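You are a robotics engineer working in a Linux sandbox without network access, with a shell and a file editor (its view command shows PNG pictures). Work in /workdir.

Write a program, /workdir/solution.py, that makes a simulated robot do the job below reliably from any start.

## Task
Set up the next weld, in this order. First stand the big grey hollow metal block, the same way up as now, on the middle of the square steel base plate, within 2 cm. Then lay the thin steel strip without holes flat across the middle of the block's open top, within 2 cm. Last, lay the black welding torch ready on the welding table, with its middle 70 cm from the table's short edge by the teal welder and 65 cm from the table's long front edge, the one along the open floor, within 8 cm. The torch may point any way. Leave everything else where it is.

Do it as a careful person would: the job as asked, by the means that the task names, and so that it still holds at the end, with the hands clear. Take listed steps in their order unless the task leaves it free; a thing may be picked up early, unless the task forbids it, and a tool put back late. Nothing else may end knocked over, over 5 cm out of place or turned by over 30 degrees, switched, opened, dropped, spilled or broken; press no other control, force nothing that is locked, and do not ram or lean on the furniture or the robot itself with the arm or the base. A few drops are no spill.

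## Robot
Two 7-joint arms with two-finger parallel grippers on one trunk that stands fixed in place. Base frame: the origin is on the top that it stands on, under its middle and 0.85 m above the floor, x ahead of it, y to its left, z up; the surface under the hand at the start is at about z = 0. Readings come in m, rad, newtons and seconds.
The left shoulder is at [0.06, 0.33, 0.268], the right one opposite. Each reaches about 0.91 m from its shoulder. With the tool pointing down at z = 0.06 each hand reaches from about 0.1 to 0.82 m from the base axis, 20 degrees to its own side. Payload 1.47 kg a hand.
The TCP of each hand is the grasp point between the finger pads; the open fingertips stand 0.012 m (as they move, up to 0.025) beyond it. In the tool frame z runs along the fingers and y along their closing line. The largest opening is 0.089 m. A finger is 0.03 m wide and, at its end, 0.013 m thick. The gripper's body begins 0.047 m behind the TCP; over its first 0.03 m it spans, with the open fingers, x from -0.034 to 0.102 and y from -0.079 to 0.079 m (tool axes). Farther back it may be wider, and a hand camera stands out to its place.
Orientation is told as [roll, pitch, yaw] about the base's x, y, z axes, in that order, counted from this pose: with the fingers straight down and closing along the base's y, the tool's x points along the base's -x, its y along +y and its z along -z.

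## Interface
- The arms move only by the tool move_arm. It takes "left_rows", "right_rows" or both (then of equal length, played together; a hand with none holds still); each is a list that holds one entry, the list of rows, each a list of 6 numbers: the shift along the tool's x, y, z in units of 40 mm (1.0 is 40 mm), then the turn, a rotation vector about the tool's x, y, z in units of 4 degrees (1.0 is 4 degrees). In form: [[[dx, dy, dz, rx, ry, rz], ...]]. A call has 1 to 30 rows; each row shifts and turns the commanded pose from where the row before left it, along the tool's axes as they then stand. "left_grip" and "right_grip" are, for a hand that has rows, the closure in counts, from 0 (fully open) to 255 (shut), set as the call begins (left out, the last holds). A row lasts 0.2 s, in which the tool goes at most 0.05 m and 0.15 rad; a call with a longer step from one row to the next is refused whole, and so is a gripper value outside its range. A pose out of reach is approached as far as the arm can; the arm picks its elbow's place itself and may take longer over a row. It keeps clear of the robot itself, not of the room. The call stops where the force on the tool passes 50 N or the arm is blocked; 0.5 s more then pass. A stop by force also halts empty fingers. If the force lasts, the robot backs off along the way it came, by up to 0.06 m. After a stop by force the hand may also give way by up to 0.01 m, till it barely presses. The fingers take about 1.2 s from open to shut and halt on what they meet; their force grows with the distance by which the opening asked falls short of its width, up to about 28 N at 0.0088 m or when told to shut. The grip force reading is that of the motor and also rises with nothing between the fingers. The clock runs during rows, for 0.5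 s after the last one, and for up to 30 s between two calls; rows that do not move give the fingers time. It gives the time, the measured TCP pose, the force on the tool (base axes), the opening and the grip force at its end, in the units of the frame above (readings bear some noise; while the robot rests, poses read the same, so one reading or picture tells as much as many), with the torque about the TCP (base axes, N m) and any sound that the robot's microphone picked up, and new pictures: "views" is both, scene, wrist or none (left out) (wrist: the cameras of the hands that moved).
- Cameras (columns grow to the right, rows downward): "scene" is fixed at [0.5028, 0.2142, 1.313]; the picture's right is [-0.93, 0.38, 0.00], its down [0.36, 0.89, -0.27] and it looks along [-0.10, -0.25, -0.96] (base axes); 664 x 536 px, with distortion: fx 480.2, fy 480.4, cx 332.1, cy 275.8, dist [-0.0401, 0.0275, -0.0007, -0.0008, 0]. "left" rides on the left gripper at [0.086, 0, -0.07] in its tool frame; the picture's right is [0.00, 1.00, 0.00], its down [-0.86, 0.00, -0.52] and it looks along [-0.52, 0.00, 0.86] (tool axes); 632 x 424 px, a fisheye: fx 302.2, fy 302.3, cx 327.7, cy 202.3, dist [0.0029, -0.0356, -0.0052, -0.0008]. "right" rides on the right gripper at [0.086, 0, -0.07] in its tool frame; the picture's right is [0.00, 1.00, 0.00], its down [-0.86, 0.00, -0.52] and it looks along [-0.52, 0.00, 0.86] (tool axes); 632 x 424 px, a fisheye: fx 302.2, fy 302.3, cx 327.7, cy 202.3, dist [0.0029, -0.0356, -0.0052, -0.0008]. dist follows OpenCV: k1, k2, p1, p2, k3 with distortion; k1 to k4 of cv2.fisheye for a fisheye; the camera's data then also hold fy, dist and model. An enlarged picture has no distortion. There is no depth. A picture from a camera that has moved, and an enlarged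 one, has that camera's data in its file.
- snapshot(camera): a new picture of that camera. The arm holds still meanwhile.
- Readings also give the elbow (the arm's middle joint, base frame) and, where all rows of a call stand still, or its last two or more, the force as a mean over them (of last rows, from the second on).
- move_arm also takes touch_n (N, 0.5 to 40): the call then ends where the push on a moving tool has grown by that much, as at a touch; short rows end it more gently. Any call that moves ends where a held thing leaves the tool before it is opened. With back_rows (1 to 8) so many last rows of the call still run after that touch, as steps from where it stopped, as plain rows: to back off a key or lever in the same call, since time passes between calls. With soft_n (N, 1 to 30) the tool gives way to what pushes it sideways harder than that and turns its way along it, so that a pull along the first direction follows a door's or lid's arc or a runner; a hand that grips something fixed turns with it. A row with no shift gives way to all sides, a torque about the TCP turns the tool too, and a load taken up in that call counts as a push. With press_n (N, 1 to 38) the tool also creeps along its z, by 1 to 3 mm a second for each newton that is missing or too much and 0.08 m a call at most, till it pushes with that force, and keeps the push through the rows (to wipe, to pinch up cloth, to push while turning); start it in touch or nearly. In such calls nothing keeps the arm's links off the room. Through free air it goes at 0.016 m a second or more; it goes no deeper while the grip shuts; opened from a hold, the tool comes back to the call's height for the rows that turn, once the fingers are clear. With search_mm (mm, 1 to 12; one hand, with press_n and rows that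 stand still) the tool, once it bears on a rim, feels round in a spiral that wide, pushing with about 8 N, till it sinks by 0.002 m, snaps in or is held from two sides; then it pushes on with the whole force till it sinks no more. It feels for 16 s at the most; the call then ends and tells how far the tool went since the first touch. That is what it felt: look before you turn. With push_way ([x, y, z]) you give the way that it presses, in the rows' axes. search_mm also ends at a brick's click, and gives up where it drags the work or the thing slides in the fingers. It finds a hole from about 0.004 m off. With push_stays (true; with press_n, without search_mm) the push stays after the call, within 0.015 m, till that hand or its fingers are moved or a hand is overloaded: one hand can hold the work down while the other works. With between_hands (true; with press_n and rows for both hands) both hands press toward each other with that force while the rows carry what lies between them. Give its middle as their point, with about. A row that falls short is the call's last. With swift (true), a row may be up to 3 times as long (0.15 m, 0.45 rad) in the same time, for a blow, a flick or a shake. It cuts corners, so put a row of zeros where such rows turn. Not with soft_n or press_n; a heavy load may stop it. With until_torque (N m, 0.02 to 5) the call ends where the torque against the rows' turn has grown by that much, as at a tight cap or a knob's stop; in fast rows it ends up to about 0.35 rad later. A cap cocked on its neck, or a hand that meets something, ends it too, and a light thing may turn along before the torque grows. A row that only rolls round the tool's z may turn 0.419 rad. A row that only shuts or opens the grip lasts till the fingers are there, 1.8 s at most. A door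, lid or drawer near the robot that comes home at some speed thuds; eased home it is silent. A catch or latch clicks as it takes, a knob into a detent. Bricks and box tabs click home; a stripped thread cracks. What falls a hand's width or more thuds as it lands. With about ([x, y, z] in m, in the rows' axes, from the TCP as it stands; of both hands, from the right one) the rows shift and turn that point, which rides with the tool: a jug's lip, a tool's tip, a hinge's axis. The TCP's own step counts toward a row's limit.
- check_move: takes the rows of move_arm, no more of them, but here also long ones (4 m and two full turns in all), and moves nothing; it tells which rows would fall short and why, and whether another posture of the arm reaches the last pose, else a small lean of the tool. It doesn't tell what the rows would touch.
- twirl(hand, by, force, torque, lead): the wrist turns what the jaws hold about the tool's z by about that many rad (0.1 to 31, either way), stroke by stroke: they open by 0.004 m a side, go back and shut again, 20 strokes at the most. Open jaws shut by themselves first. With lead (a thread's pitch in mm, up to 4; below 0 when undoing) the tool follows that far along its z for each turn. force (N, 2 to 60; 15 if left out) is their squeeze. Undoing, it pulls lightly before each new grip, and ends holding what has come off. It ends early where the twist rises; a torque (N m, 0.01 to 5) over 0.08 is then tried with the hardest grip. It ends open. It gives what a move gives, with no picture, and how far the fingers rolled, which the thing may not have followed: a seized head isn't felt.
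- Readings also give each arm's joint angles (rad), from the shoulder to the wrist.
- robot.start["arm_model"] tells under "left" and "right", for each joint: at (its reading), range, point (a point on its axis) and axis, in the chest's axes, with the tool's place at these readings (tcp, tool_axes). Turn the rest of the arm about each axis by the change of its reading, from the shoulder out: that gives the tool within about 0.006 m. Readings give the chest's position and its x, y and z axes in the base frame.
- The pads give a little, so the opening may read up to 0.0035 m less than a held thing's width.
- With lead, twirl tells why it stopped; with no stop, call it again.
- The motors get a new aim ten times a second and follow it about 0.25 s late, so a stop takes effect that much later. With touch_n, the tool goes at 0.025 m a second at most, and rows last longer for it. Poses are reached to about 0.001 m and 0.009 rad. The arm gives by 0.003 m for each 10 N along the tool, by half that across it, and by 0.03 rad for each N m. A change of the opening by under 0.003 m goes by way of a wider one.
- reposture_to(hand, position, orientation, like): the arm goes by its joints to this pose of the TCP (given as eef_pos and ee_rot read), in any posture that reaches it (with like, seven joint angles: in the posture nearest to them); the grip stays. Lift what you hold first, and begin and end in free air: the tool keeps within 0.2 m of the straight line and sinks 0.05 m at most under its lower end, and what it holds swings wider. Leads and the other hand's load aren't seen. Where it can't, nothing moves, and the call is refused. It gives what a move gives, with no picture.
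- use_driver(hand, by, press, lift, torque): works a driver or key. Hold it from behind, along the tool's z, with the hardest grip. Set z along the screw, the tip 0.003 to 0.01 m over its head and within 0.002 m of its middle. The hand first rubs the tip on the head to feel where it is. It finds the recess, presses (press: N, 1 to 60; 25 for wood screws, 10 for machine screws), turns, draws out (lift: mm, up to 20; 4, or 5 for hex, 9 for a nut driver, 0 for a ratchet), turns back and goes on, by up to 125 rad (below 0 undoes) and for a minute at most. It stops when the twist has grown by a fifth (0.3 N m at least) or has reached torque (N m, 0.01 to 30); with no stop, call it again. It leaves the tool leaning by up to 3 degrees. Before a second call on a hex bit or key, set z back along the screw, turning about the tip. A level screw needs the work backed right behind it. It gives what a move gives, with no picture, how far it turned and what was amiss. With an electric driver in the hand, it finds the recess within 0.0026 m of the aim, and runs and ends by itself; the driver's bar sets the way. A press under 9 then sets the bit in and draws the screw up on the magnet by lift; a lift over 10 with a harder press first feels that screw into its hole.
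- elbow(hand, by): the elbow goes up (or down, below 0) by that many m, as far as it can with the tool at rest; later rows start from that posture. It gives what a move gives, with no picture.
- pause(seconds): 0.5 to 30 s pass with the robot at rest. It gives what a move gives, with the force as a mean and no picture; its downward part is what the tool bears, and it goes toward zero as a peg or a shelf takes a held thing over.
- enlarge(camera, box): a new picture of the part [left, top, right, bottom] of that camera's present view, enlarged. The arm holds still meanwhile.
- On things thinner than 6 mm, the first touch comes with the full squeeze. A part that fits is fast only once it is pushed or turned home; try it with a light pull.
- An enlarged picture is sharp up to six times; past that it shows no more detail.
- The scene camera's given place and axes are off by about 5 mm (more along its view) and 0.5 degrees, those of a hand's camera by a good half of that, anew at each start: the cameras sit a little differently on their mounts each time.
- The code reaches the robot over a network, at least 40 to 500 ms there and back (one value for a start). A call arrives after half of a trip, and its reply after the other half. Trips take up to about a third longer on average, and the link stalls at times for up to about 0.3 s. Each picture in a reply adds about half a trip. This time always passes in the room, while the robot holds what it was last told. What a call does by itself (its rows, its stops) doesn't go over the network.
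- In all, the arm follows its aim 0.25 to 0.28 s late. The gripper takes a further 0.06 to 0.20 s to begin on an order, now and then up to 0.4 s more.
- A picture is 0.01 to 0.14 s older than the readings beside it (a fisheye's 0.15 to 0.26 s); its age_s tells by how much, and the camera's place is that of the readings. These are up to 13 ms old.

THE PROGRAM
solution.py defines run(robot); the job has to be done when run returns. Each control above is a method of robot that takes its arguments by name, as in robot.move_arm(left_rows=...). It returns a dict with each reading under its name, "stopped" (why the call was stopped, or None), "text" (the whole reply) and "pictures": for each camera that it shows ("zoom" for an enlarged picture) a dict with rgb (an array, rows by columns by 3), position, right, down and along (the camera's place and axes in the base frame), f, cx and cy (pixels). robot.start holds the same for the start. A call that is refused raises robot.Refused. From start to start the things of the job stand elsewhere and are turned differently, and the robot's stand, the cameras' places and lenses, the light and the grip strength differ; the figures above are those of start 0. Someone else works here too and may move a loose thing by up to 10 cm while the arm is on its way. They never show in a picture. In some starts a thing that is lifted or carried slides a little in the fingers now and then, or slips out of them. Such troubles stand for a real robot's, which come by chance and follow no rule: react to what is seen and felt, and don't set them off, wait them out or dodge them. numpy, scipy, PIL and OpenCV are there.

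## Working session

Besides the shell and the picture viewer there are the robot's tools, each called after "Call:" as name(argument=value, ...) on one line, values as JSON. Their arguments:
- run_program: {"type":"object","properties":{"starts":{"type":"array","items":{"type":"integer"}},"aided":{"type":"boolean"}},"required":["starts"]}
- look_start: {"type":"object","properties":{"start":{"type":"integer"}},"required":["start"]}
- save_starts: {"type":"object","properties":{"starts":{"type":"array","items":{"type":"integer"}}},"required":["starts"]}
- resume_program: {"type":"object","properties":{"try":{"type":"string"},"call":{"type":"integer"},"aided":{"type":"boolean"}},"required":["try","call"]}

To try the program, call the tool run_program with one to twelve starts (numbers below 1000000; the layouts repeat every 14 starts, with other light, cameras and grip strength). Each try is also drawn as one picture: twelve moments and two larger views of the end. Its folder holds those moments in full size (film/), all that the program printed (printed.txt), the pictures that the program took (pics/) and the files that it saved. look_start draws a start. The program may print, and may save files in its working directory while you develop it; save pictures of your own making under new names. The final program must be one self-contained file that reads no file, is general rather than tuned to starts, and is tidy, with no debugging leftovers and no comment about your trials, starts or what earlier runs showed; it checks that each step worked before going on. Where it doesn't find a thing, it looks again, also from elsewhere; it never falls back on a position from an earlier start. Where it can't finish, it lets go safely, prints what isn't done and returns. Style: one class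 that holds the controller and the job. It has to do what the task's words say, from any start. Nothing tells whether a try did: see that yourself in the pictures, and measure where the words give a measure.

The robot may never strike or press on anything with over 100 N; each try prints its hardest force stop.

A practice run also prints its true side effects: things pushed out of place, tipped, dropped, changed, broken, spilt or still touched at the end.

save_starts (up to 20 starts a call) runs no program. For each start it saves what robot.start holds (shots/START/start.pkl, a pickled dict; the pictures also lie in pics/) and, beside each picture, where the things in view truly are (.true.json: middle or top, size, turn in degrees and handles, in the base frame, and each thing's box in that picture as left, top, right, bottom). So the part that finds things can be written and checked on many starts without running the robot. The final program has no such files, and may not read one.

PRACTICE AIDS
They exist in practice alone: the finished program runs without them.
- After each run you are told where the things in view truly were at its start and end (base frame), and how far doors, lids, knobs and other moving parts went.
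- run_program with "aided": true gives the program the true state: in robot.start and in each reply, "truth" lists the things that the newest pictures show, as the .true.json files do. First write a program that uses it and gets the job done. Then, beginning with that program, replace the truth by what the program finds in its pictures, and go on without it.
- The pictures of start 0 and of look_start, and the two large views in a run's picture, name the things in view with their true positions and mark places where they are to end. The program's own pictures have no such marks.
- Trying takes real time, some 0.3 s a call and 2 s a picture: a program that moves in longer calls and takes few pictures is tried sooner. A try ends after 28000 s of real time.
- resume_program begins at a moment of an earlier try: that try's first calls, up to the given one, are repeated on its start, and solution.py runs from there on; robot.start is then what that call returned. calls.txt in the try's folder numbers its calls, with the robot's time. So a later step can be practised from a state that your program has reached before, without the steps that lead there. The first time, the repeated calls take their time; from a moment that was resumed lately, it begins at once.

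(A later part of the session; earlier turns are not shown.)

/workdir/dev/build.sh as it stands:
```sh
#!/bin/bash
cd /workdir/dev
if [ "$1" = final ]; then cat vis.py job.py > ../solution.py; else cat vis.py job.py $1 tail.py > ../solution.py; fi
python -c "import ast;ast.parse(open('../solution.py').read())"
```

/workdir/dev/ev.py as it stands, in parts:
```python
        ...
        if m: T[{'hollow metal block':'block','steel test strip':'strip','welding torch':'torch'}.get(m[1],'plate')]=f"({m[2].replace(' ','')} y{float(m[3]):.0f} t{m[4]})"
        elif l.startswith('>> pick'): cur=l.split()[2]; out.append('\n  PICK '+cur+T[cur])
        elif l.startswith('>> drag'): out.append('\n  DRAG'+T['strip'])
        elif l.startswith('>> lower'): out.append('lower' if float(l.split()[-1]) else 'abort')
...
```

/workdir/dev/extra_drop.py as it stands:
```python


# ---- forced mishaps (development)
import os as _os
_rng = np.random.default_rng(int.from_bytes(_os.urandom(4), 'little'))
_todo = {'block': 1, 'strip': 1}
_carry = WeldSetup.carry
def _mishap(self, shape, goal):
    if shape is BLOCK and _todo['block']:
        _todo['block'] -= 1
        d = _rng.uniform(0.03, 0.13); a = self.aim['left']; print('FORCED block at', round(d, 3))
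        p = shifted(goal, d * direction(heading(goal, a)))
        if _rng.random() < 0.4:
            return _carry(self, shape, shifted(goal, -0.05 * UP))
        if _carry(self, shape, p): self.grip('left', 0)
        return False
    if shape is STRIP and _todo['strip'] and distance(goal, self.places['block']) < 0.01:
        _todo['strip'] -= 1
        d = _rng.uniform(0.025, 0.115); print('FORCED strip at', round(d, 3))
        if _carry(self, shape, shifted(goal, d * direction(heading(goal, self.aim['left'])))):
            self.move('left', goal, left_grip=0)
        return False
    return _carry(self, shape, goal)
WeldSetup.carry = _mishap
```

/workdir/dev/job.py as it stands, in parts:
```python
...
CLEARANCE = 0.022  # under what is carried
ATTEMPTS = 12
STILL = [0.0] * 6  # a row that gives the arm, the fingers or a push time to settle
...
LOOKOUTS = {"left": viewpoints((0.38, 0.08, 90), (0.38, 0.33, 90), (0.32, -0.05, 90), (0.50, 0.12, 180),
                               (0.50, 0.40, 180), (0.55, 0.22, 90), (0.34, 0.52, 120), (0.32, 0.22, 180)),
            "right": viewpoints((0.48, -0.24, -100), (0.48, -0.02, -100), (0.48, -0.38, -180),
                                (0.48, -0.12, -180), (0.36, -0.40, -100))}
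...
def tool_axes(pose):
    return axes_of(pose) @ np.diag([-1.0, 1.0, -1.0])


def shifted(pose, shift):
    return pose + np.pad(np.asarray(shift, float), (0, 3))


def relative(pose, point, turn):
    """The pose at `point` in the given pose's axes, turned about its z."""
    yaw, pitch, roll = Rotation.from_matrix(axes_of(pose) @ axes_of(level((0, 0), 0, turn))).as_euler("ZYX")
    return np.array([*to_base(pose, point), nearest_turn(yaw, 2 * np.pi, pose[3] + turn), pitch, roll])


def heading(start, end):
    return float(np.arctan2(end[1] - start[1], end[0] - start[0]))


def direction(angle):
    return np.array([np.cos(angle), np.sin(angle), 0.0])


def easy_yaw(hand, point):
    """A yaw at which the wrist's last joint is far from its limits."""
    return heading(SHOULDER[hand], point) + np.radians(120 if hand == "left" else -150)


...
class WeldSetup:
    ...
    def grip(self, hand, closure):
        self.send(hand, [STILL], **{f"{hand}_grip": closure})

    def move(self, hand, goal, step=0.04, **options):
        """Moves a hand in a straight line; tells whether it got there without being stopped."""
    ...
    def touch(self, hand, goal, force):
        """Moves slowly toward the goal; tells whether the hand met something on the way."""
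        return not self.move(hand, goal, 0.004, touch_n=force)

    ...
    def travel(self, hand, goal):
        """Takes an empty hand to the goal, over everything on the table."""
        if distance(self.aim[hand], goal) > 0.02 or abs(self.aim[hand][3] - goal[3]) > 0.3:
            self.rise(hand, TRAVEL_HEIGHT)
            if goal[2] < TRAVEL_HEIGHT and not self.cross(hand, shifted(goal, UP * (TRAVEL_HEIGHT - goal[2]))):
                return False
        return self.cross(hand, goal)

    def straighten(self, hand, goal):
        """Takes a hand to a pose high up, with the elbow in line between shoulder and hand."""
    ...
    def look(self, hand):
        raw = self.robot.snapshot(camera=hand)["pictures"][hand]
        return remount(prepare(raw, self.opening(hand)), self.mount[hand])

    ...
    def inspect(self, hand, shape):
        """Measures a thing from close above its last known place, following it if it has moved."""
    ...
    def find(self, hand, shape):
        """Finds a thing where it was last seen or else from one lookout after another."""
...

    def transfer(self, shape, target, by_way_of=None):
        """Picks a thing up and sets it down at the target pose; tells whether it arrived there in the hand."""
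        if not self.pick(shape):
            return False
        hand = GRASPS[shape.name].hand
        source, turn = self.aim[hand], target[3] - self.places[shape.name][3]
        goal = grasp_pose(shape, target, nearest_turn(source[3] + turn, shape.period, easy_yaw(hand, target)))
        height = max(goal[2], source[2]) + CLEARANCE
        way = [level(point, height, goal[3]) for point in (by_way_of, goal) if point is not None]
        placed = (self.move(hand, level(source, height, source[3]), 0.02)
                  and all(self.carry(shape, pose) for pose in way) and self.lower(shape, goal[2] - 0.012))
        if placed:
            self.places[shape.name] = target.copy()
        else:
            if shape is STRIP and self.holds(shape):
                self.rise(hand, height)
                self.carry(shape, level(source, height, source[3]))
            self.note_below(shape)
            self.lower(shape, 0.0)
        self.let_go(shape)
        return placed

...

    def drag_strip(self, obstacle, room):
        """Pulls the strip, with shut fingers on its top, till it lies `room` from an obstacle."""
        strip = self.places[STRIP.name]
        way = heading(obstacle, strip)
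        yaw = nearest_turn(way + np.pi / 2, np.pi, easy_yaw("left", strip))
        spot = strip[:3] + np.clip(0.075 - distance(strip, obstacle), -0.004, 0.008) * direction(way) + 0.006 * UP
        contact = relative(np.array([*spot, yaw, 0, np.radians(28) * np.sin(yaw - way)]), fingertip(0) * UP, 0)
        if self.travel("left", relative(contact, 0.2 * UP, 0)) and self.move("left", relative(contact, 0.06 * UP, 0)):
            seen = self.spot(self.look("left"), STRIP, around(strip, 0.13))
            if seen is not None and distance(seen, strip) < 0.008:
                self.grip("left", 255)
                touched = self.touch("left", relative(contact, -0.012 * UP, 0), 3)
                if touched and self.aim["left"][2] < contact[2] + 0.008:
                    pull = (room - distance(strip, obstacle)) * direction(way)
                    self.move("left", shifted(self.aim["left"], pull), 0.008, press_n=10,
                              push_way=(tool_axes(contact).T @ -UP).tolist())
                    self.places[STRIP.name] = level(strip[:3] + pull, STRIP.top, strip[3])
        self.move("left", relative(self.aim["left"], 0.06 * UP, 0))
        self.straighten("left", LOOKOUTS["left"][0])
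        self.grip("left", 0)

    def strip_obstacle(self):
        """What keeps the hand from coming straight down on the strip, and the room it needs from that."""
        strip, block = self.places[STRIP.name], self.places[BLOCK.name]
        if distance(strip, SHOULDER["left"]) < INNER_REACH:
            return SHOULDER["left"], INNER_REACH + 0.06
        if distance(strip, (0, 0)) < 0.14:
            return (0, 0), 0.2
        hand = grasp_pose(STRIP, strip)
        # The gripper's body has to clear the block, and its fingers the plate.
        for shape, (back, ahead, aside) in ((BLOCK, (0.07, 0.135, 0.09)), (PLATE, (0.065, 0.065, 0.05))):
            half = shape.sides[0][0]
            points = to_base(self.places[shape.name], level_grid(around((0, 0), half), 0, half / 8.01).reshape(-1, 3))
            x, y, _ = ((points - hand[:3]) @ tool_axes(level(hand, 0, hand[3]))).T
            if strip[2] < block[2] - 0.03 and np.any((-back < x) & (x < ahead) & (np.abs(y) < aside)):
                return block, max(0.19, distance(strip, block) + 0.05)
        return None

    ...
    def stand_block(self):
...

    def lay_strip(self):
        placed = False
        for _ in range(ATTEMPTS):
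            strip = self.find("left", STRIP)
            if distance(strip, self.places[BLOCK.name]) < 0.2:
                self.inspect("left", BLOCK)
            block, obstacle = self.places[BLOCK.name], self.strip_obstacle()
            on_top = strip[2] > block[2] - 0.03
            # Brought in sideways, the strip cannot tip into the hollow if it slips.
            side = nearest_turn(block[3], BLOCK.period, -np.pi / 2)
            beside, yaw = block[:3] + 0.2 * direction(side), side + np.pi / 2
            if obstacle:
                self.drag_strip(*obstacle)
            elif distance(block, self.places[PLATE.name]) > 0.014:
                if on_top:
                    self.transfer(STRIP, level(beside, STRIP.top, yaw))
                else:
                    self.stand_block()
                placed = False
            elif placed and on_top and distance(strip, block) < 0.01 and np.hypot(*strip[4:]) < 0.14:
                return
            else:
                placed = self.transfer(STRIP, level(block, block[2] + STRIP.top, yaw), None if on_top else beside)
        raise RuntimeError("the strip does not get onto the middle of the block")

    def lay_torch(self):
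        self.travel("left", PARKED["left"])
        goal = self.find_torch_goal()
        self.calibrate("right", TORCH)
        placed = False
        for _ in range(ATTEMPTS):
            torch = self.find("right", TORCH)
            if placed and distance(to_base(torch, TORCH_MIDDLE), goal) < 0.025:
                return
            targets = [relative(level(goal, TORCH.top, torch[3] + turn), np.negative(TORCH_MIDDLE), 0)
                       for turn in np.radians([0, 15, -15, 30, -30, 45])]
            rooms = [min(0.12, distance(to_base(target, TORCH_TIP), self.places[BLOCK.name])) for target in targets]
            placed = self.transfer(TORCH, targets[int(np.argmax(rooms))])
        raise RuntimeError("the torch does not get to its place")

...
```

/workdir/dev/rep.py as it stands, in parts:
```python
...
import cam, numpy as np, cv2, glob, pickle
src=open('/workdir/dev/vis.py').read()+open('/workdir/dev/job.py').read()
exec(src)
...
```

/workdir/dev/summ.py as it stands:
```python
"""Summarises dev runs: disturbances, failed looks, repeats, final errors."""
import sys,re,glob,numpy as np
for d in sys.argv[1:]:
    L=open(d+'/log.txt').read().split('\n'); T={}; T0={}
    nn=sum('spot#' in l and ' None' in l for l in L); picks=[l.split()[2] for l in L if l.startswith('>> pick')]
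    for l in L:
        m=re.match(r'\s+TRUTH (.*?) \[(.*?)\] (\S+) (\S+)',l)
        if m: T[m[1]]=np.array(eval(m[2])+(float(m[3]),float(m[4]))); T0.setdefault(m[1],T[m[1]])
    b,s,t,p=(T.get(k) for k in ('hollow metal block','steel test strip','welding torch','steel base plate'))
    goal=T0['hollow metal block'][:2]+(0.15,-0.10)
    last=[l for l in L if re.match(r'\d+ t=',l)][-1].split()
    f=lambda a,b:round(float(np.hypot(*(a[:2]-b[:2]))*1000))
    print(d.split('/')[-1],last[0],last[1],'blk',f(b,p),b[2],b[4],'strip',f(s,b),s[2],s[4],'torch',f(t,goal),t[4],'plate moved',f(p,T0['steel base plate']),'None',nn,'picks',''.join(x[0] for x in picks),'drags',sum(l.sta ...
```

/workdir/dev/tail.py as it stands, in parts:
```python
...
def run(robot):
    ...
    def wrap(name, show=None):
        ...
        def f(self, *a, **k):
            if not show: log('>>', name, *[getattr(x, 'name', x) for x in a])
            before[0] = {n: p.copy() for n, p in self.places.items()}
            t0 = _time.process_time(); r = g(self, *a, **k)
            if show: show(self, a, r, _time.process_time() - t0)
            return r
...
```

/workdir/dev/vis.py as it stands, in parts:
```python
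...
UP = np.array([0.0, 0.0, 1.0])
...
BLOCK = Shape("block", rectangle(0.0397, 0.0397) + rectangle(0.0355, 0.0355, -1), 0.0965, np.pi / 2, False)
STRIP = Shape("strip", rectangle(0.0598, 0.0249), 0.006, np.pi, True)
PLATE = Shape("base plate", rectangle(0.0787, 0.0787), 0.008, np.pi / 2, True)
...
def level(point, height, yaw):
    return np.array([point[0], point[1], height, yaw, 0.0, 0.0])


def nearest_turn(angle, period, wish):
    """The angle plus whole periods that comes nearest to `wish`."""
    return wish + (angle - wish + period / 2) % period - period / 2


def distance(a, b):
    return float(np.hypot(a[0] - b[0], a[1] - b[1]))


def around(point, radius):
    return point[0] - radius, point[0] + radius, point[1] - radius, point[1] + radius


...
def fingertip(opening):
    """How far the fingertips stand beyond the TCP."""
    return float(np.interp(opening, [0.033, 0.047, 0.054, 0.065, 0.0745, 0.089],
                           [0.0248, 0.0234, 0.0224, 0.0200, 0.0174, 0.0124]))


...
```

```bash
cd /workdir; cp dev/job.py dev/job_v2.py; cp dev/vis.py dev/vis_v2.py; python - <<'E'
j=open('dev/job.py').read()
def rep(a,b):
    global j
    assert j.count(a)==1,a
    j=j.replace(a,b)
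rep('''    def transfer(self, shape, target, by_way_of=None):
        """Picks a thing up and sets it down at the target pose; tells whether it arrived there in the hand."""
''','''    def transfer(self, shape, target, route=()):
        """Picks a thing up and sets it down at the target pose; tells whether it arrived there in the hand.

        Along a route it stays low, where a slip does no harm, and rises only at the route's end."""
''')
rep('''        way = [level(point, height, goal[3]) for point in (by_way_of, goal) if point is not None]
        placed = (self.move(hand, level(source, height, source[3]), 0.02)
''','''        low = source[2] + 0.05 if route else height
        way = [level(point, low, goal[3]) for point in route]
        way += [level(point, height, goal[3]) for point in (*route[-1:], goal)]
        placed = (self.move(hand, level(source, low, source[3]), 0.02)
''')
a=j.index('    def drag_strip'); b=j.index('    def strip_obstacle')
j=j[:a]+'''    def drag_strip(self, obstacle, room, from_behind):
        """Slides the strip till it lies `room` from an obstacle, with shut fingers on its top or behind it."""
        strip = self.places[STRIP.name]
        way = heading(obstacle, strip)
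        yaw = nearest_turn(way + np.pi / 2, np.pi, easy_yaw("left", strip))
        if from_behind:
            extent = np.max(STRIP.sides, 0)[:2] @ np.abs(direction(strip[3] - way)[:2])
            spot = strip[:3] - (extent + 0.018) * direction(way)
        else:
            spot = strip[:3] + np.clip(0.075 - distance(strip, obstacle), -0.004, 0.008) * direction(way) + 0.006 * UP
        contact = relative(np.array([*spot, yaw, 0, np.radians(28) * np.sin(yaw - way)]), fingertip(0) * UP, 0)
        if self.travel("left", relative(contact, 0.2 * UP, 0)) and self.move("left", relative(contact, 0.06 * UP, 0)):
            seen = self.spot(self.look("left"), STRIP, around(strip, 0.13))
            if distance(strip, seen) < 0.008 if seen is not None else from_behind:
                self.grip("left", 255)
                touched = self.touch("left", relative(contact, -0.012 * UP, 0), 3)
                if touched and self.aim["left"][2] < contact[2] + 0.01:
                    pull = (room - distance(strip, obstacle)) * direction(way)
                    self.move("left", shifted(self.aim["left"], pull), 0.008, press_n=5 if from_behind else 10,
                              push_way=(tool_axes(contact).T @ -UP).tolist())
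                    self.places[STRIP.name] = level(strip[:3] + pull, STRIP.top, strip[3])
        self.move("left", relative(self.aim["left"], 0.06 * UP, 0))
        self.straighten("left", LOOKOUTS["left"][0])
        self.grip("left", 0)

'''+j[b:]
a=j.index('    def lay_strip'); b=j.index('    def lay_torch')
j=j[:a]+'''    def lay_strip(self):
        placed, drags = False, 0
        for _ in range(ATTEMPTS):
            strip = self.find("left", STRIP)
            if distance(strip, self.places[BLOCK.name]) < 0.2:
                self.inspect("left", BLOCK)
            block, obstacle = self.places[BLOCK.name], self.strip_obstacle()
            on_top = strip[2] > block[2] - 0.03
            # Brought round the block and in sideways, the strip cannot tip into the hollow if it slips.
            side = nearest_turn(block[3], BLOCK.period, -np.pi / 2)
            sweep = nearest_turn(heading(block, strip) - side, 2 * np.pi, 0)
            bearings = side + np.linspace(sweep, 0, int(abs(sweep) / 0.9) + 2)[1:]
            route, yaw = [block[:3] + 0.21 * direction(bearing) for bearing in bearings], side + np.pi / 2
            drags = drags + 1 if obstacle else 0
            if obstacle:
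                # Pressed on, the strip may catch in the table's holes; pushed from behind, it rides over them.
                self.drag_strip(*obstacle, from_behind=drags % 2 == 0 and not strip[4:].any())
            elif distance(block, self.places[PLATE.name]) > 0.014:
                if on_top:
                    self.transfer(STRIP, level(route[-1], STRIP.top, yaw))
                else:
                    self.stand_block()
                placed = False
            elif placed and on_top and distance(strip, block) < 0.01 and np.hypot(*strip[4:]) < 0.14:
                return
            else:
                placed = self.transfer(STRIP, level(block, block[2] + STRIP.top, yaw), () if on_top else route)
        raise RuntimeError("the strip does not get onto the middle of the block")

'''+j[b:]
rep('ATTEMPTS = 12','ATTEMPTS = 20')
open('dev/job.py','w').write(j)
E
sed -i "s/def f(self, \*a, \*\*k):\n            if not show/&/" dev/tail.py; python - <<'E'
t=open('/workdir/dev/tail.py').read()
t=t.replace("*[getattr(x, 'name', x) for x in a])","*[getattr(x, 'name', x) for x in a], *([k] if k else []))")
open('/workdir/dev/tail.py','w').write(t)
t=open('/workdir/dev/ev.py').read()
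t=t.replace("out.append('\\n  DRAG'+T['strip'])","out.append('\\n  DRAG'+('-hook' if 'True' in l else '')+T['strip'])")
open('/workdir/dev/ev.py','w').write(t)
E
dev/build.sh
```

```text
(no output)
```

```bash
cd /workdir; sed -i 's/            if distance(strip, seen) < 0.008 if seen is not None else from_behind:/            if seen is None or distance(seen, strip) < 0.008:/' dev/job.py; sed -i "s/_todo = {'block': 1, 'strip': 1}/_todo = {'block': 0, 'strip': 2}/; s/_rng.uniform(0.025, 0.115)/_rng.uniform(0.06, 0.14)/" dev/extra_drop.py; dev/build.sh extra_drop.py
```

```text
(no output)
```

Call:
run_program(starts=[40,41,42,43,44,45], aided=true)

```text
start 40: the program ran to its end; ended at 343 s after 156 calls; force stops 0; side effects: none; picture: runs/017_start40/film.png
truly, at the start (base frame, m): hollow metal block middle [0.37, 0.08, 0.048], turned -90.0 degrees; base plate top top [0.544, 0.342, 0.008], turned -90.0 degrees; steel test strip middle [0.259, 0.272, 0.003], turned -90.0 degrees; welding torch middle [0.499, -0.283, 0.027], turned -30.0 degrees; welding table tool side top [0.52, -0.34, 0.0], turned -90.0 degrees; knurled fixture pin middle [0.5, 0.45, 0.009], turned -19.0 degrees; steel base plate middle [0.544, 0.342, 0.004], turned -90.0 degrees; flat fixture stop middle [0.5, 0.477, 0.006], turned -90.0 degrees; knurled fixture pin middle [0.6, 0.45, 0.009], turned 18.0 degrees; knurled fixture pin middle [0.5, 0.5, 0.009], turned -90.0 degrees; flat fixture stop middle [0.6, 0.477, 0.006], turned -90.0 degrees; knurled fixture pin middle [0.6, 0.5, 0.009], turned -53.0 degrees; knurled fixture pin middle [0.65, 0.35, 0.009], turned -16.0 degrees; gas nozzle middle [0.463, -0.078, 0.027], turned -30.0 degrees; flat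 fixture stop middle [0.65, 0.327, 0.006], turned -90.0 degrees; knurled fixture pin middle [0.65, 0.3, 0.009], turned 55.0 degrees
truly, at the end (base frame, m): hollow metal block middle [0.546, 0.345, 0.056], turned -90.0 degrees; base plate top top [0.544, 0.342, 0.008], turned -90.0 degrees; steel test strip middle [0.548, 0.344, 0.108], turned 0.0 degrees; welding torch middle [0.551, -0.044, 0.027], turned -25.0 degrees; welding table tool side top [0.52, -0.34, 0.0], turned -90.0 degrees; knurled fixture pin middle [0.5, 0.5, 0.009], turned -90.0 degrees; knurled fixture pin middle [0.5, 0.45, 0.009], turned -19.0 degrees; flat fixture stop middle [0.5, 0.477, 0.006], turned -90.0 degrees; knurled fixture pin middle [0.6, 0.5, 0.009], turned -53.0 degrees; knurled fixture pin middle [0.6, 0.45, 0.009], turned 18.0 degrees; steel base plate middle [0.544, 0.342, 0.004], turned -90.0 degrees; flat fixture stop middle [0.6, 0.477, 0.006], turned -90.0 degrees; voltage dial middle [0.388, -0.965, 0.075], turned to 80.0 degrees (shut 0.0, open 240.0)
truly, parts that move: torch trigger slides from 0 (shut) to 3 (open) mm: -0 at the start, -0 to -0 on the way, -0 at the end; voltage dial turns from 0 (shut) to 240 (open) degrees: 80 at the start, 80 to 80 on the way, 80 at the end; anti-spatter spray bottle trigger turns from 0 (shut) to 20 (open) degrees: -0 at the start, -0 to -0 on the way, -0 at the end
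Done: stand the block on the base plate.
FORCED strip at 0.122
FORCED strip at 0.107
Done: lay the strip across the block.
Done: lay the torch ready.

start 41: the program ran to its end; ended at 475 s after 217 calls; force stops 1, the hardest at 50 N; side effects: none; picture: runs/017_start41/film.png
truly, at the start (base frame, m): hollow metal block middle [0.37, 0.08, 0.048], turned -90.0 degrees; base plate top top [0.544, 0.342, 0.008], turned -90.0 degrees; steel test strip middle [0.256, 0.252, 0.003], turned -90.0 degrees; welding torch middle [0.499, -0.283, 0.027], turned -30.0 degrees; welding table tool side top [0.52, -0.34, 0.0], turned -90.0 degrees; gas nozzle middle [0.463, -0.078, 0.027], turned -30.0 degrees; steel base plate middle [0.544, 0.342, 0.004], turned -90.0 degrees; knurled fixture pin middle [0.65, 0.3, 0.009], turned 55.0 degrees; knurled fixture pin middle [0.5, 0.45, 0.009], turned -19.0 degrees; flat fixture stop middle [0.65, 0.327, 0.006], turned -90.0 degrees; knurled fixture pin middle [0.65, 0.35, 0.009], turned -16.0 degrees; torch trigger middle [0.389, -0.385, 0.053], slid to -0.0 (shut 0.0, open 0.003); flat fixture stop middle [0.5, 0.477, 0.006], turned -90.0 degrees; knurled fixture pin middle [0.6, 0.45, 0.009], turned 18.0 degrees; knurled fixture pin middle [0.5, 0.5, 0.009], turned -90.0 degrees; flat fixture stop middle [0.6, 0.477, 0.006], turned -90.0 degrees
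truly, at the end (base frame, m): hollow metal block middle [0.545, 0.344, 0.056], turned -90.0 degrees; base plate top top [0.544, 0.342, 0.008], turned -90.0 degrees; steel test strip middle [0.544, 0.344, 0.108], turned 1.0 degrees; welding torch middle [0.549, -0.04, 0.027], turned -27.0 degrees; welding table tool side top [0.52, -0.34, 0.0], turned -90.0 degrees; knurled fixture pin middle [0.5, 0.5, 0.009], turned -90.0 degrees; knurled fixture pin middle [0.5, 0.45, 0.009], turned -19.0 degrees; flat fixture stop middle [0.5, 0.477, 0.006], turned -90.0 degrees; knurled fixture pin middle [0.6, 0.5, 0.009], turned -53.0 degrees; knurled fixture pin middle [0.6, 0.45, 0.009], turned 18.0 degrees; steel base plate middle [0.544, 0.342, 0.004], turned -90.0 degrees; flat fixture stop middle [0.6, 0.477, 0.006], turned -90.0 degrees; voltage dial middle [0.388, -0.965, 0.075], turned to 80.0 degrees (shut 0.0, open 240.0)
truly, parts that move: torch trigger slides from 0 (shut) to 3 (open) mm: -0 at the start, -0 to -0 on the way, -0 at the end; voltage dial turns from 0 (shut) to 240 (open) degrees: 80 at the start, 80 to 80 on the way, 80 at the end; anti-spatter spray bottle trigger turns from 0 (shut) to 20 (open) degrees: -0 at the start, -0 to -0 on the way, -0 at the end
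Done: stand the block on the base plate.
FORCED strip at 0.074
FORCED strip at 0.104
Done: lay the strip across the block.
Done: lay the torch ready.

start 42: the program ran to its end; ended at 351 s after 173 calls; force stops 0; side effects: strip was dropped, not set down; picture: runs/017_start42/film.png
truly, at the start (base frame, m): hollow metal block middle [0.42, 0.03, 0.048], turned -90.0 degrees; base plate top top [0.594, 0.292, 0.008], turned -90.0 degrees; steel test strip middle [0.203, 0.144, 0.003], turned -90.0 degrees; welding torch middle [0.549, -0.333, 0.027], turned -30.0 degrees; welding table tool side top [0.57, -0.39, 0.0], turned -90.0 degrees; gas nozzle middle [0.513, -0.128, 0.027], turned -30.0 degrees; steel base plate middle [0.594, 0.292, 0.004], turned -90.0 degrees; torch trigger middle [0.439, -0.435, 0.053], slid to -0.0 (shut 0.0, open 0.003); knurled fixture pin middle [0.55, 0.4, 0.009], turned -19.0 degrees; knurled fixture pin middle [0.7, 0.25, 0.009], turned 55.0 degrees; flat fixture stop middle [0.7, 0.277, 0.006], turned -90.0 degrees; knurled fixture pin middle [0.7, 0.3, 0.009], turned -16.0 degrees; flat fixture stop middle [0.55, 0.427, 0.006], turned -90.0 degrees; knurled fixture pin middle [0.55, 0.45, 0.009], turned -90.0 degrees; knurled fixture pin middle [0.65, 0.4, 0.009], turned 18.0 degrees; flat fixture stop middle [0.65, 0.427, 0.006], turned -90.0 degrees
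truly, at the end (base frame, m): hollow metal block middle [0.596, 0.289, 0.056], turned -90.0 degrees; base plate top top [0.594, 0.292, 0.008], turned -90.0 degrees; steel test strip middle [0.596, 0.289, 0.108], turned 0.0 degrees; welding torch middle [0.606, -0.088, 0.027], turned -27.0 degrees; welding table tool side top [0.57, -0.39, 0.0], turned -90.0 degrees; knurled fixture pin middle [0.55, 0.45, 0.009], turned -90.0 degrees; flat fixture stop middle [0.55, 0.427, 0.006], turned -90.0 degrees; knurled fixture pin middle [0.55, 0.4, 0.009], turned -19.0 degrees; knurled fixture pin middle [0.65, 0.45, 0.009], turned -53.0 degrees; flat fixture stop middle [0.65, 0.427, 0.006], turned -90.0 degrees; knurled fixture pin middle [0.65, 0.4, 0.009], turned 18.0 degrees
truly, parts that move: torch trigger slides from 0 (shut) to 3 (open) mm: -0 at the start, -0 to -0 on the way, -0 at the end; anti-spatter spray bottle trigger turns from 0 (shut) to 20 (open) degrees: -0 at the start, -0 to -0 on the way, -0 at the end
Done: stand the block on the base plate.
FORCED strip at 0.136
FORCED strip at 0.139
Done: lay the strip across the block.
Done: lay the torch ready.

start 43: the program ran to its end; ended at 493 s after 248 calls; force stops 1, the hardest at 50 N; side effects: strip was dropped, not set down; picture: runs/017_start43/film.png
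truly, at the start (base frame, m): hollow metal block middle [0.37, 0.08, 0.048], turned -90.0 degrees; base plate top top [0.544, 0.342, 0.008], turned -90.0 degrees; steel test strip middle [0.29, 0.35, 0.003], turned -90.0 degrees; welding torch middle [0.499, -0.283, 0.027], turned -30.0 degrees; welding table tool side top [0.52, -0.34, 0.0], turned -90.0 degrees; gas nozzle middle [0.463, -0.078, 0.027], turned -30.0 degrees; steel base plate middle [0.544, 0.342, 0.004], turned -90.0 degrees; knurled fixture pin middle [0.5, 0.45, 0.009], turned -19.0 degrees; knurled fixture pin middle [0.65, 0.3, 0.009], turned 55.0 degrees; flat fixture stop middle [0.5, 0.477, 0.006], turned -90.0 degrees; torch trigger middle [0.389, -0.385, 0.053], slid to -0.0 (shut 0.0, open 0.003); flat fixture stop middle [0.65, 0.327, 0.006], turned -90.0 degrees; knurled fixture pin middle [0.65, 0.35, 0.009], turned -16.0 degrees; knurled fixture pin middle [0.5, 0.5, 0.009], turned -90.0 degrees; knurled fixture pin middle [0.6, 0.45, 0.009], turned 18.0 degrees; flat fixture stop middle [0.6, 0.477, 0.006], turned -90.0 degrees
truly, at the end (base frame, m): hollow metal block middle [0.544, 0.344, 0.056], turned -90.0 degrees; base plate top top [0.544, 0.342, 0.008], turned -90.0 degrees; steel test strip middle [0.546, 0.342, 0.108], turned 1.0 degrees; welding torch middle [0.548, -0.044, 0.027], turned -26.0 degrees; welding table tool side top [0.52, -0.34, 0.0], turned -90.0 degrees; knurled fixture pin middle [0.5, 0.5, 0.009], turned -90.0 degrees; knurled fixture pin middle [0.5, 0.45, 0.009], turned -19.0 degrees; flat fixture stop middle [0.5, 0.477, 0.006], turned -90.0 degrees; knurled fixture pin middle [0.6, 0.5, 0.009], turned -53.0 degrees; knurled fixture pin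 middle [0.6, 0.45, 0.009], turned 18.0 degrees; steel base plate middle [0.544, 0.342, 0.004], turned -90.0 degrees; flat fixture stop middle [0.6, 0.477, 0.006], turned -90.0 degrees
truly, parts that move: torch trigger slides from 0 (shut) to 3 (open) mm: -0 at the start, -0 to -0 on the way, -0 at the end; voltage dial turns from 0 (shut) to 240 (open) degrees: 80 at the start, 80 to 80 on the way, 80 at the end; anti-spatter spray bottle trigger turns from 0 (shut) to 20 (open) degrees: -0 at the start, -0 to -0 on the way, -0 at the end
Done: stand the block on the base plate.
FORCED strip at 0.078
FORCED strip at 0.081
Done: lay the strip across the block.
Done: lay the torch ready.

start 44: the program ran to its end; ended at 319 s after 158 calls; force stops 0; side effects: strip was dropped, not set down; picture: runs/017_start44/film.png
truly, at the start (base frame, m): hollow metal block middle [0.42, 0.03, 0.048], turned -90.0 degrees; base plate top top [0.594, 0.292, 0.008], turned -90.0 degrees; steel test strip middle [0.215, 0.105, 0.003], turned -90.0 degrees; welding torch middle [0.549, -0.333, 0.027], turned -30.0 degrees; welding table tool side top [0.57, -0.39, 0.0], turned -90.0 degrees; gas nozzle middle [0.513, -0.128, 0.027], turned -30.0 degrees; steel base plate middle [0.594, 0.292, 0.004], turned -90.0 degrees; knurled fixture pin middle [0.7, 0.25, 0.009], turned 55.0 degrees; knurled fixture pin middle [0.55, 0.4, 0.009], turned -19.0 degrees; flat fixture stop middle [0.7, 0.278, 0.006], turned -90.0 degrees; knurled fixture pin middle [0.7, 0.3, 0.009], turned -16.0 degrees; flat fixture stop middle [0.55, 0.428, 0.006], turned -90.0 degrees; torch trigger middle [0.439, -0.435, 0.053], slid to -0.0 (shut 0.0, open 0.003);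 knurled fixture pin middle [0.55, 0.45, 0.009], turned -90.0 degrees; knurled fixture pin middle [0.65, 0.4, 0.009], turned 18.0 degrees; flat fixture stop middle [0.65, 0.428, 0.006], turned -90.0 degrees
truly, at the end (base frame, m): hollow metal block middle [0.596, 0.295, 0.056], turned -89.0 degrees; base plate top top [0.594, 0.292, 0.008], turned -90.0 degrees; steel test strip middle [0.597, 0.296, 0.108], turned 1.0 degrees; welding torch middle [0.603, -0.091, 0.027], turned -27.0 degrees; welding table tool side top [0.57, -0.39, 0.0], turned -90.0 degrees; knurled fixture pin middle [0.55, 0.45, 0.009], turned -90.0 degrees; flat fixture stop middle [0.55, 0.428, 0.006], turned -90.0 degrees; knurled fixture pin middle [0.55, 0.4, 0.009], turned -19.0 degrees; knurled fixture pin middle [0.65, 0.45, 0.009], turned -53.0 degrees; flat fixture stop middle [0.65, 0.428, 0.006], turned -90.0 degrees; knurled fixture pin middle [0.65, 0.4, 0.009], turned 18.0 degrees
truly, parts that move: torch trigger slides from 0 (shut) to 3 (open) mm: -0 at the start, -0 to -0 on the way, -0 at the end; anti-spatter spray bottle trigger turns from 0 (shut) to 20 (open) degrees: -0 at the start, -0 to -0 on the way, -0 at the end
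Done: stand the block on the base plate.
FORCED strip at 0.077
FORCED strip at 0.079
Done: lay the strip across the block.
Done: lay the torch ready.

start 45: the program ran to its end; ended at 436 s after 205 calls; force stops 0; side effects: none; picture: runs/017_start45/film.png
truly, at the start (base frame, m): hollow metal block middle [0.37, 0.08, 0.048], turned -90.0 degrees; base plate top top [0.544, 0.342, 0.008], turned -90.0 degrees; steel test strip middle [0.26, 0.078, 0.003], turned -90.0 degrees; welding torch middle [0.499, -0.283, 0.027], turned -30.0 degrees; welding table tool side top [0.52, -0.34, 0.0], turned -90.0 degrees; gas nozzle middle [0.463, -0.078, 0.027], turned -30.0 degrees; torch trigger middle [0.389, -0.385, 0.053], slid to -0.0 (shut 0.0, open 0.003); steel base plate middle [0.544, 0.342, 0.004], turned -90.0 degrees; knurled fixture pin middle [0.5, 0.45, 0.009], turned -19.0 degrees; flat fixture stop middle [0.5, 0.477, 0.006], turned -90.0 degrees; knurled fixture pin middle [0.65, 0.3, 0.009], turned 55.0 degrees; knurled fixture pin middle [0.5, 0.5, 0.009], turned -90.0 degrees; flat fixture stop middle [0.65, 0.327, 0.006], turned -90.0 degrees; knurled fixture pin middle [0.65, 0.35, 0.009], turned -16.0 degrees; knurled fixture pin middle [0.6, 0.45, 0.009], turned 18.0 degrees; flat fixture stop middle [0.6, 0.477, 0.006], turned -90.0 degrees
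truly, at the end (base frame, m): hollow metal block middle [0.544, 0.342, 0.056], turned -90.0 degrees; base plate top top [0.544, 0.342, 0.008], turned -90.0 degrees; steel test strip middle [0.546, 0.342, 0.108], turned 0.0 degrees; welding torch middle [0.554, -0.042, 0.027], turned -26.0 degrees; welding table tool side top [0.52, -0.34, 0.0], turned -90.0 degrees; knurled fixture pin middle [0.5, 0.5, 0.009], turned -90.0 degrees; knurled fixture pin middle [0.5, 0.45, 0.009], turned -19.0 degrees; flat fixture stop middle [0.5, 0.477, 0.006], turned -90.0 degrees; knurled fixture pin middle [0.6, 0.5, 0.009], turned -53.0 degrees; knurled fixture pin middle [0.6, 0.45, 0.009], turned 18.0 degrees; steel base plate middle [0.544, 0.342, 0.004], turned -90.0 degrees; flat fixture stop middle [0.6, 0.477, 0.006], turned -90.0 degrees; voltage dial middle [0.388, -0.965, 0.075], turned to 80.0 degrees (shut 0.0, open 240.0)
truly, parts that move: torch trigger slides from 0 (shut) to 3 (open) mm: -0 at the start, -0 to -0 on the way, -0 at the end; voltage dial turns from 0 (shut) to 240 (open) degrees: 80 at the start, 80 to 80 on the way, 80 at the end; anti-spatter spray bottle trigger turns from 0 (shut) to 20 (open) degrees: -0 at the start, -0 to -0 on the way, -0 at the end
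Done: stand the block on the base plate.
FORCED strip at 0.121
FORCED strip at 0.061
Done: lay the strip across the block.
Done: lay the torch ready.
```

```bash
cd /workdir; python dev/summ.py runs/017_*; python dev/ev.py runs/017_*
```

```text
017_start40 156 t=343.3 blk 4 0.056 0.0 strip 2 0.108 180.0 torch 39 90.0 plate moved 0 None 4 picks bbssst drags 1 3
017_start41 217 t=474.4 blk 2 0.056 0.0 strip 1 0.108 0.0 torch 35 90.0 plate moved 0 None 0 picks bssst drags 6 3
017_start42 173 t=351.3 blk 4 0.056 0.0 strip 0 0.108 0.0 torch 40 90.0 plate moved 0 None 1 picks bssst drags 3 3
017_start43 248 t=492.6 blk 2 0.056 0.0 strip 3 0.108 0.0 torch 37 90.0 plate moved 0 None 1 picks bbsssssst drags 4 3
017_start44 158 t=319.4 blk 4 0.056 0.0 strip 1 0.108 0.0 torch 39 90.0 plate moved 0 None 1 picks bssst drags 2 3
017_start45 205 t=436.0 blk 0 0.056 0.0 strip 2 0.108 180.0 torch 40 90.0 plate moved 0 None 1 picks bssst drags 5 3
017_start40 
  PICK block(0.37,0.08,0.048 y-90 t0) None:#9bl 
  PICK block(0.338,0.037,0.048 y-89 t0) lower 
  DRAG(0.259,0.272,0.003 y-90 t0) 
  PICK strip(0.329,0.252,0.003 y-90 t0) abort None:#21st 
  PICK strip(0.552,0.212,0.003 y3 t0) [94 heard: thud] abort None:#26st None:#27st 
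  PICK strip(0.555,0.207,0.003 y2 t180) lower 
  PICK torch(0.499,-0.283,0.027 y-30 t90) lower
017_start41 
  PICK block(0.37,0.08,0.048 y-90 t0) lower 
  DRAG(0.256,0.252,0.003 y-90 t0) 
  PICK strip(0.321,0.226,0.003 y-90 t0) abort 
  DRAG(0.541,0.253,0.009 y6 t11) [76 row 8: the force on the tool passed its limit at 50 N (the readings ar] 
  DRAG-hook(0.54,0.233,0.003 y1 t0) 
  DRAG(0.541,0.217,0.003 y0 t0) 
  DRAG-hook(0.542,0.213,0.003 y-1 t0) 
  PICK strip(0.54,0.159,0.003 y-1 t0) [144 heard: thud] abort 
  DRAG(0.561,0.234,0.007 y6 t8) 
  PICK strip(0.541,0.174,0.003 y-7 t0) lower 
  PICK torch(0.499,-0.283,0.027 y-30 t90) lower
017_start42 
  PICK block(0.42,0.03,0.048 y-90 t0) lower 
  PICK strip(0.203,0.144,0.003 y-90 t0) [50 heard: thud] abort None:#15st 
  DRAG(0.593,0.167,0.003 y0 t0) 
  PICK strip(0.517,0.1,0.003 y-28 t0) [85 heard: thud] abort 
  DRAG(0.598,0.174,0.003 y-2 t0) 
  DRAG-hook(0.6,0.167,0.003 y0 t0) 
  PICK strip(0.601,0.104,0.003 y1 t0) lower 
  PICK torch(0.549,-0.333,0.027 y-30 t90) lower
017_start43 
  PICK block(0.37,0.08,0.048 y-90 t0) ALARM[0.2,-0.3,-6.1] abort 
  PICK block(0.368,0.081,0.048 y-90 t0) lower 
  PICK strip(0.29,0.35,0.003 y-90 t0) [65 heard: thud] abort 
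  DRAG(0.543,0.266,0.011 y2 t0) 
  DRAG-hook(0.547,0.217,0.003 y0 t0) 
  PICK strip(0.549,0.16,0.003 y2 t0) [112 row 3: the held thing left the tool] abort 
  PICK strip(0.547,0.145,0.003 y-7 t0) [126 row 5: the held thing left the tool] abort 
  PICK strip(0.545,0.146,0.003 y-8 t0) [140 row 5: the held thing left the tool] abort 
  PICK strip(0.544,0.147,0.003 y-6 t0) [158 heard: thud] abort None:#38st 
  DRAG(0.546,0.269,0.011 y-12 t0) [174 row 11: the force on the tool passed its limit at 50 N (the readings a] 
  DRAG-hook(0.548,0.232,0.003 y-6 t0) 
  PICK strip(0.551,0.181,0.003 y-2 t0) lower 
  PICK torch(0.499,-0.283,0.027 y-30 t90) lower
017_start44 
  PICK block(0.42,0.03,0.048 y-90 t0) lower 
  PICK strip(0.215,0.105,0.003 y-90 t0) abort 
  DRAG(0.596,0.19,0.008 y-10 t8) 
  PICK strip(0.596,0.117,0.003 y0 t0) [84 heard: thud] abort None:#22st 
  DRAG(0.596,0.218,0.011 y0 t0) 
  PICK strip(0.598,0.117,0.003 y0 t0) lower 
  PICK torch(0.549,-0.333,0.027 y-30 t90) lower
017_start45 
  PICK block(0.37,0.08,0.048 y-90 t0) lower 
  PICK strip(0.26,0.078,0.003 y-90 t0) [49 heard: thud] abort 
  DRAG(0.543,0.23,0.003 y-1 t0) 
  PICK strip(0.544,0.167,0.003 y0 t0) [83 heard: thud] abort None:#22st 
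  DRAG(0.546,0.276,0.011 y0 t180) 
  DRAG(0.548,0.261,0.01 y0 t163) 
  DRAG(0.548,0.25,0.008 y0 t168) 
  DRAG-hook(0.545,0.226,0.003 y9 t180) 
  PICK strip(0.543,0.179,0.003 y12 t180) lower 
  PICK torch(0.499,-0.283,0.027 y-30 t90) lower
```

```bash
cd /workdir; grep -B5 -A3 '^76 t=' runs/017_start41/log.txt | sed 's/ q \[[^]]*\]//' | cut -c1-260; grep -B5 -A3 '^174 t=' runs/017_start43/log.txt | sed 's/ q \[[^]]*\]//' | cut -c1-260; cat > dev/falls.py <<'E'
import sys,re
for d in sys.argv[1:]:
    prev=None; last=''; out=[]
    for l in open(d+'/log.txt'):
        if re.match(r'\d+ t=',l): last=l
        m=re.match(r'\s+TRUTH steel test strip \[(.*?)\] (\S+) (\S+)',l)
        if m: prev,cur=(cur if prev is not None else [0,0,0]),eval(m[1])
        if m and ('left the tool' in last or ("'left_grip': 0" in last and prev[2]>0.04)) and cur[2]<0.1:
            hz=eval(re.search(r'\[[^]]*\]',last)[0])[2]
            out.append(f"{'slip' if 'left the' in last else 'FORCED'}#{last.split()[0]} hand {hz:.3f} from {prev[2]} to {cur[2]}{' thud' if 'thud' in last else ''};"); last=''
    if out: print(d[5:],*out)
E
python dev/falls.py runs/012_* runs/013_* runs/014_* runs/017_*
```

```text
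71 t=154.6 l 17  [0.5364, 0.1504, 0.2186] [-28.1   0.3 177.6] F [-0.25, 0.0, 0.23] T [0.01, 0.02, -0.06] w 0.0666 
72 t=156.5 l 6  [0.5381, 0.216, 0.0981] [-27.8  -0.3 177.7] F [0.28, -0.07, -0.7] T [0.01, 0.03, -0.01] w 0.0666 
   spot#20 strip [ 0.5401  0.2523  0.0111  6.     -1.3    12.8   ] err [-0.9 -0.7] 1.8s
74 t=160.5 l 1 {'left_grip': 255} [0.5381, 0.2158, 0.0983] [-27.8  -0.2 177.7] F [-0.02, 0.08, 0.23] T [-0.03, -0.01, 0.02] w 0.0 
75 t=165.1 l 19 {'touch_n': 3} [0.539, 0.2487, 0.0373] [-28.2   0.  177.7] F [-0.3, 0.2, 1.4] T [0.02, 0.01, -0.01] w 0.0 row 19: TOUCH
76 t=167.3 l 17 {'press_n': 10} [0.5375, 0.2319, 0.0314] [-28.4  -0.1 177.8] F [-1.5, 0.5, 2.1] T [0.03, 0.01, -0.04] w 0.0 row 8: the force on the tool passed its limit at 50 N (the readings are from after the stop)
      TRUTH hollow metal block [0.545, 0.344, 0.056] -90.0 0
      TRUTH steel test strip [0.54, 0.233, 0.003] 1.0 0
77 t=168.8 l 4  [0.5362, 0.2047, 0.0841] [-28.3  -0.1 177.7] F [-0.29, 0.02, 0.5] T [0.01, -0.01, 0.0] w 0.0 
169 t=339.8 l 18  [0.5486, 0.1621, 0.2173] [ -28.     0.2 -178. ] F [0.36, 0.26, -0.01] T [-0.03, -0.01, -0.01] w 0.0665 
170 t=341.6 l 6  [0.5465, 0.2288, 0.0947] [ -27.8   -0.3 -178.4] F [0.61, -0.42, -0.5] T [0.0, 0.04, 0.02] w 0.0665 
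   spot#42 strip [  0.5447   0.2685   0.0131 168.5      0.       0.    ] err [-1.3 -0.5] 1.6s
172 t=345.1 l 1 {'left_grip': 255} [0.5465, 0.2286, 0.0948] [ -27.8   -0.3 -178.4] F [0.13, -0.02, -0.04] T [0.02, 0.01, 0.01] w 0.0 
173 t=349.3 l 19 {'touch_n': 3} [0.5465, 0.2585, 0.0391] [ -28.2    0.  -178.2] F [0.2, 0.4, 0.7] T [0.01, 0.0, 0.01] w 0.0 row 18: TOUCH
174 t=352.1 l 19 {'press_n': 10} [0.5474, 0.2179, 0.0315] [ -28.3    0.  -178.2] F [-1.2, 0.2, 2.6] T [0.02, -0.01, 0.02] w 0.0 row 11: the force on the tool passed its limit at 50 N (the readings are from after the stop)
      TRUTH steel test strip [0.548, 0.232, 0.003] -6.0 0
175 t=353.5 l 4  [0.5472, 0.1907, 0.0845] [ -28.3    0.1 -178.3] F [-0.17, -0.22, 0.07] T [-0.01, 0.03, -0.03] w 0.0 
176 t=355.9 l 9  [0.5486, 0.1909, 0.2383] [ -28.2    0.1 -178.3] F [-0.08, -0.09, -0.04] T [0.02, 0.0, 0.0] w 0.0 
012_start21 slip#65 hand 0.152 from 0.003 to 0.003 thud;
012_start23 slip#87 hand 0.155 from 0.133 to 0.009;
012_start24 slip#56 hand 0.153 from 0.003 to 0.003 thud;
013_start26 slip#73 hand 0.150 from 0.128 to 0.003 thud; slip#90 hand 0.151 from 0.129 to 0.003 thud;
013_start27 FORCED#75 hand 0.149 from 0.13 to 0.009;
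013_start28 FORCED#63 hand 0.151 from 0.131 to 0.011;
013_start29 FORCED#73 hand 0.147 from 0.13 to 0.003 thud;
013_start30 slip#86 hand 0.148 from 0.13 to 0.003;
013_start31 FORCED#73 hand 0.149 from 0.132 to 0.007;
013_start32 FORCED#75 hand 0.149 from 0.13 to 0.011 thud;
014_start34 slip#75 hand 0.125 from 0.003 to 0.003; slip#86 hand 0.149 from 0.003 to 0.003; slip#97 hand 0.099 from 0.003 to 0.003; slip#109 hand 0.151 from 0.13 to 0.003 thud; FORCED#125 hand 0.150 from 0.13 to 0.009;
014_start35 FORCED#76 hand 0.149 from 0.13 to 0.009;
014_start36 slip#60 hand 0.134 from 0.003 to 0.003; FORCED#74 hand 0.148 from 0.126 to 0.007; slip#106 hand 0.149 from 0.003 to 0.003 thud;
014_start38 slip#139 hand 0.152 from 0.128 to 0.003 thud;
014_start39 slip#98 hand 0.151 from 0.13 to 0.003 thud; slip#114 hand 0.146 from 0.003 to 0.003; slip#128 hand 0.149 from 0.003 to 0.003; slip#144 hand 0.154 from 0.131 to 0.01 thud;
017_start40 FORCED#72 hand 0.149 from 0.131 to 0.003; FORCED#94 hand 0.151 from 0.129 to 0.003 thud;
017_start41 FORCED#62 hand 0.153 from 0.128 to 0.009; FORCED#144 hand 0.151 from 0.131 to 0.007 thud;
017_start42 FORCED#50 hand 0.149 from 0.131 to 0.003 thud; FORCED#85 hand 0.151 from 0.13 to 0.003 thud;
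017_start43 FORCED#65 hand 0.149 from 0.128 to 0.011 thud; slip#112 hand 0.074 from 0.054 to 0.003; slip#126 hand 0.071 from 0.003 to 0.003; slip#140 hand 0.073 from 0.003 to 0.003; FORCED#158 hand 0.148 from 0.131 to 0.011 thud;
017_start44 FORCED#50 hand 0.148 from 0.13 to 0.008; FORCED#84 hand 0.149 from 0.129 to 0.011 thud;
017_start45 FORCED#49 hand 0.150 from 0.129 to 0.003 thud; FORCED#83 hand 0.151 from 0.131 to 0.011 thud;
```

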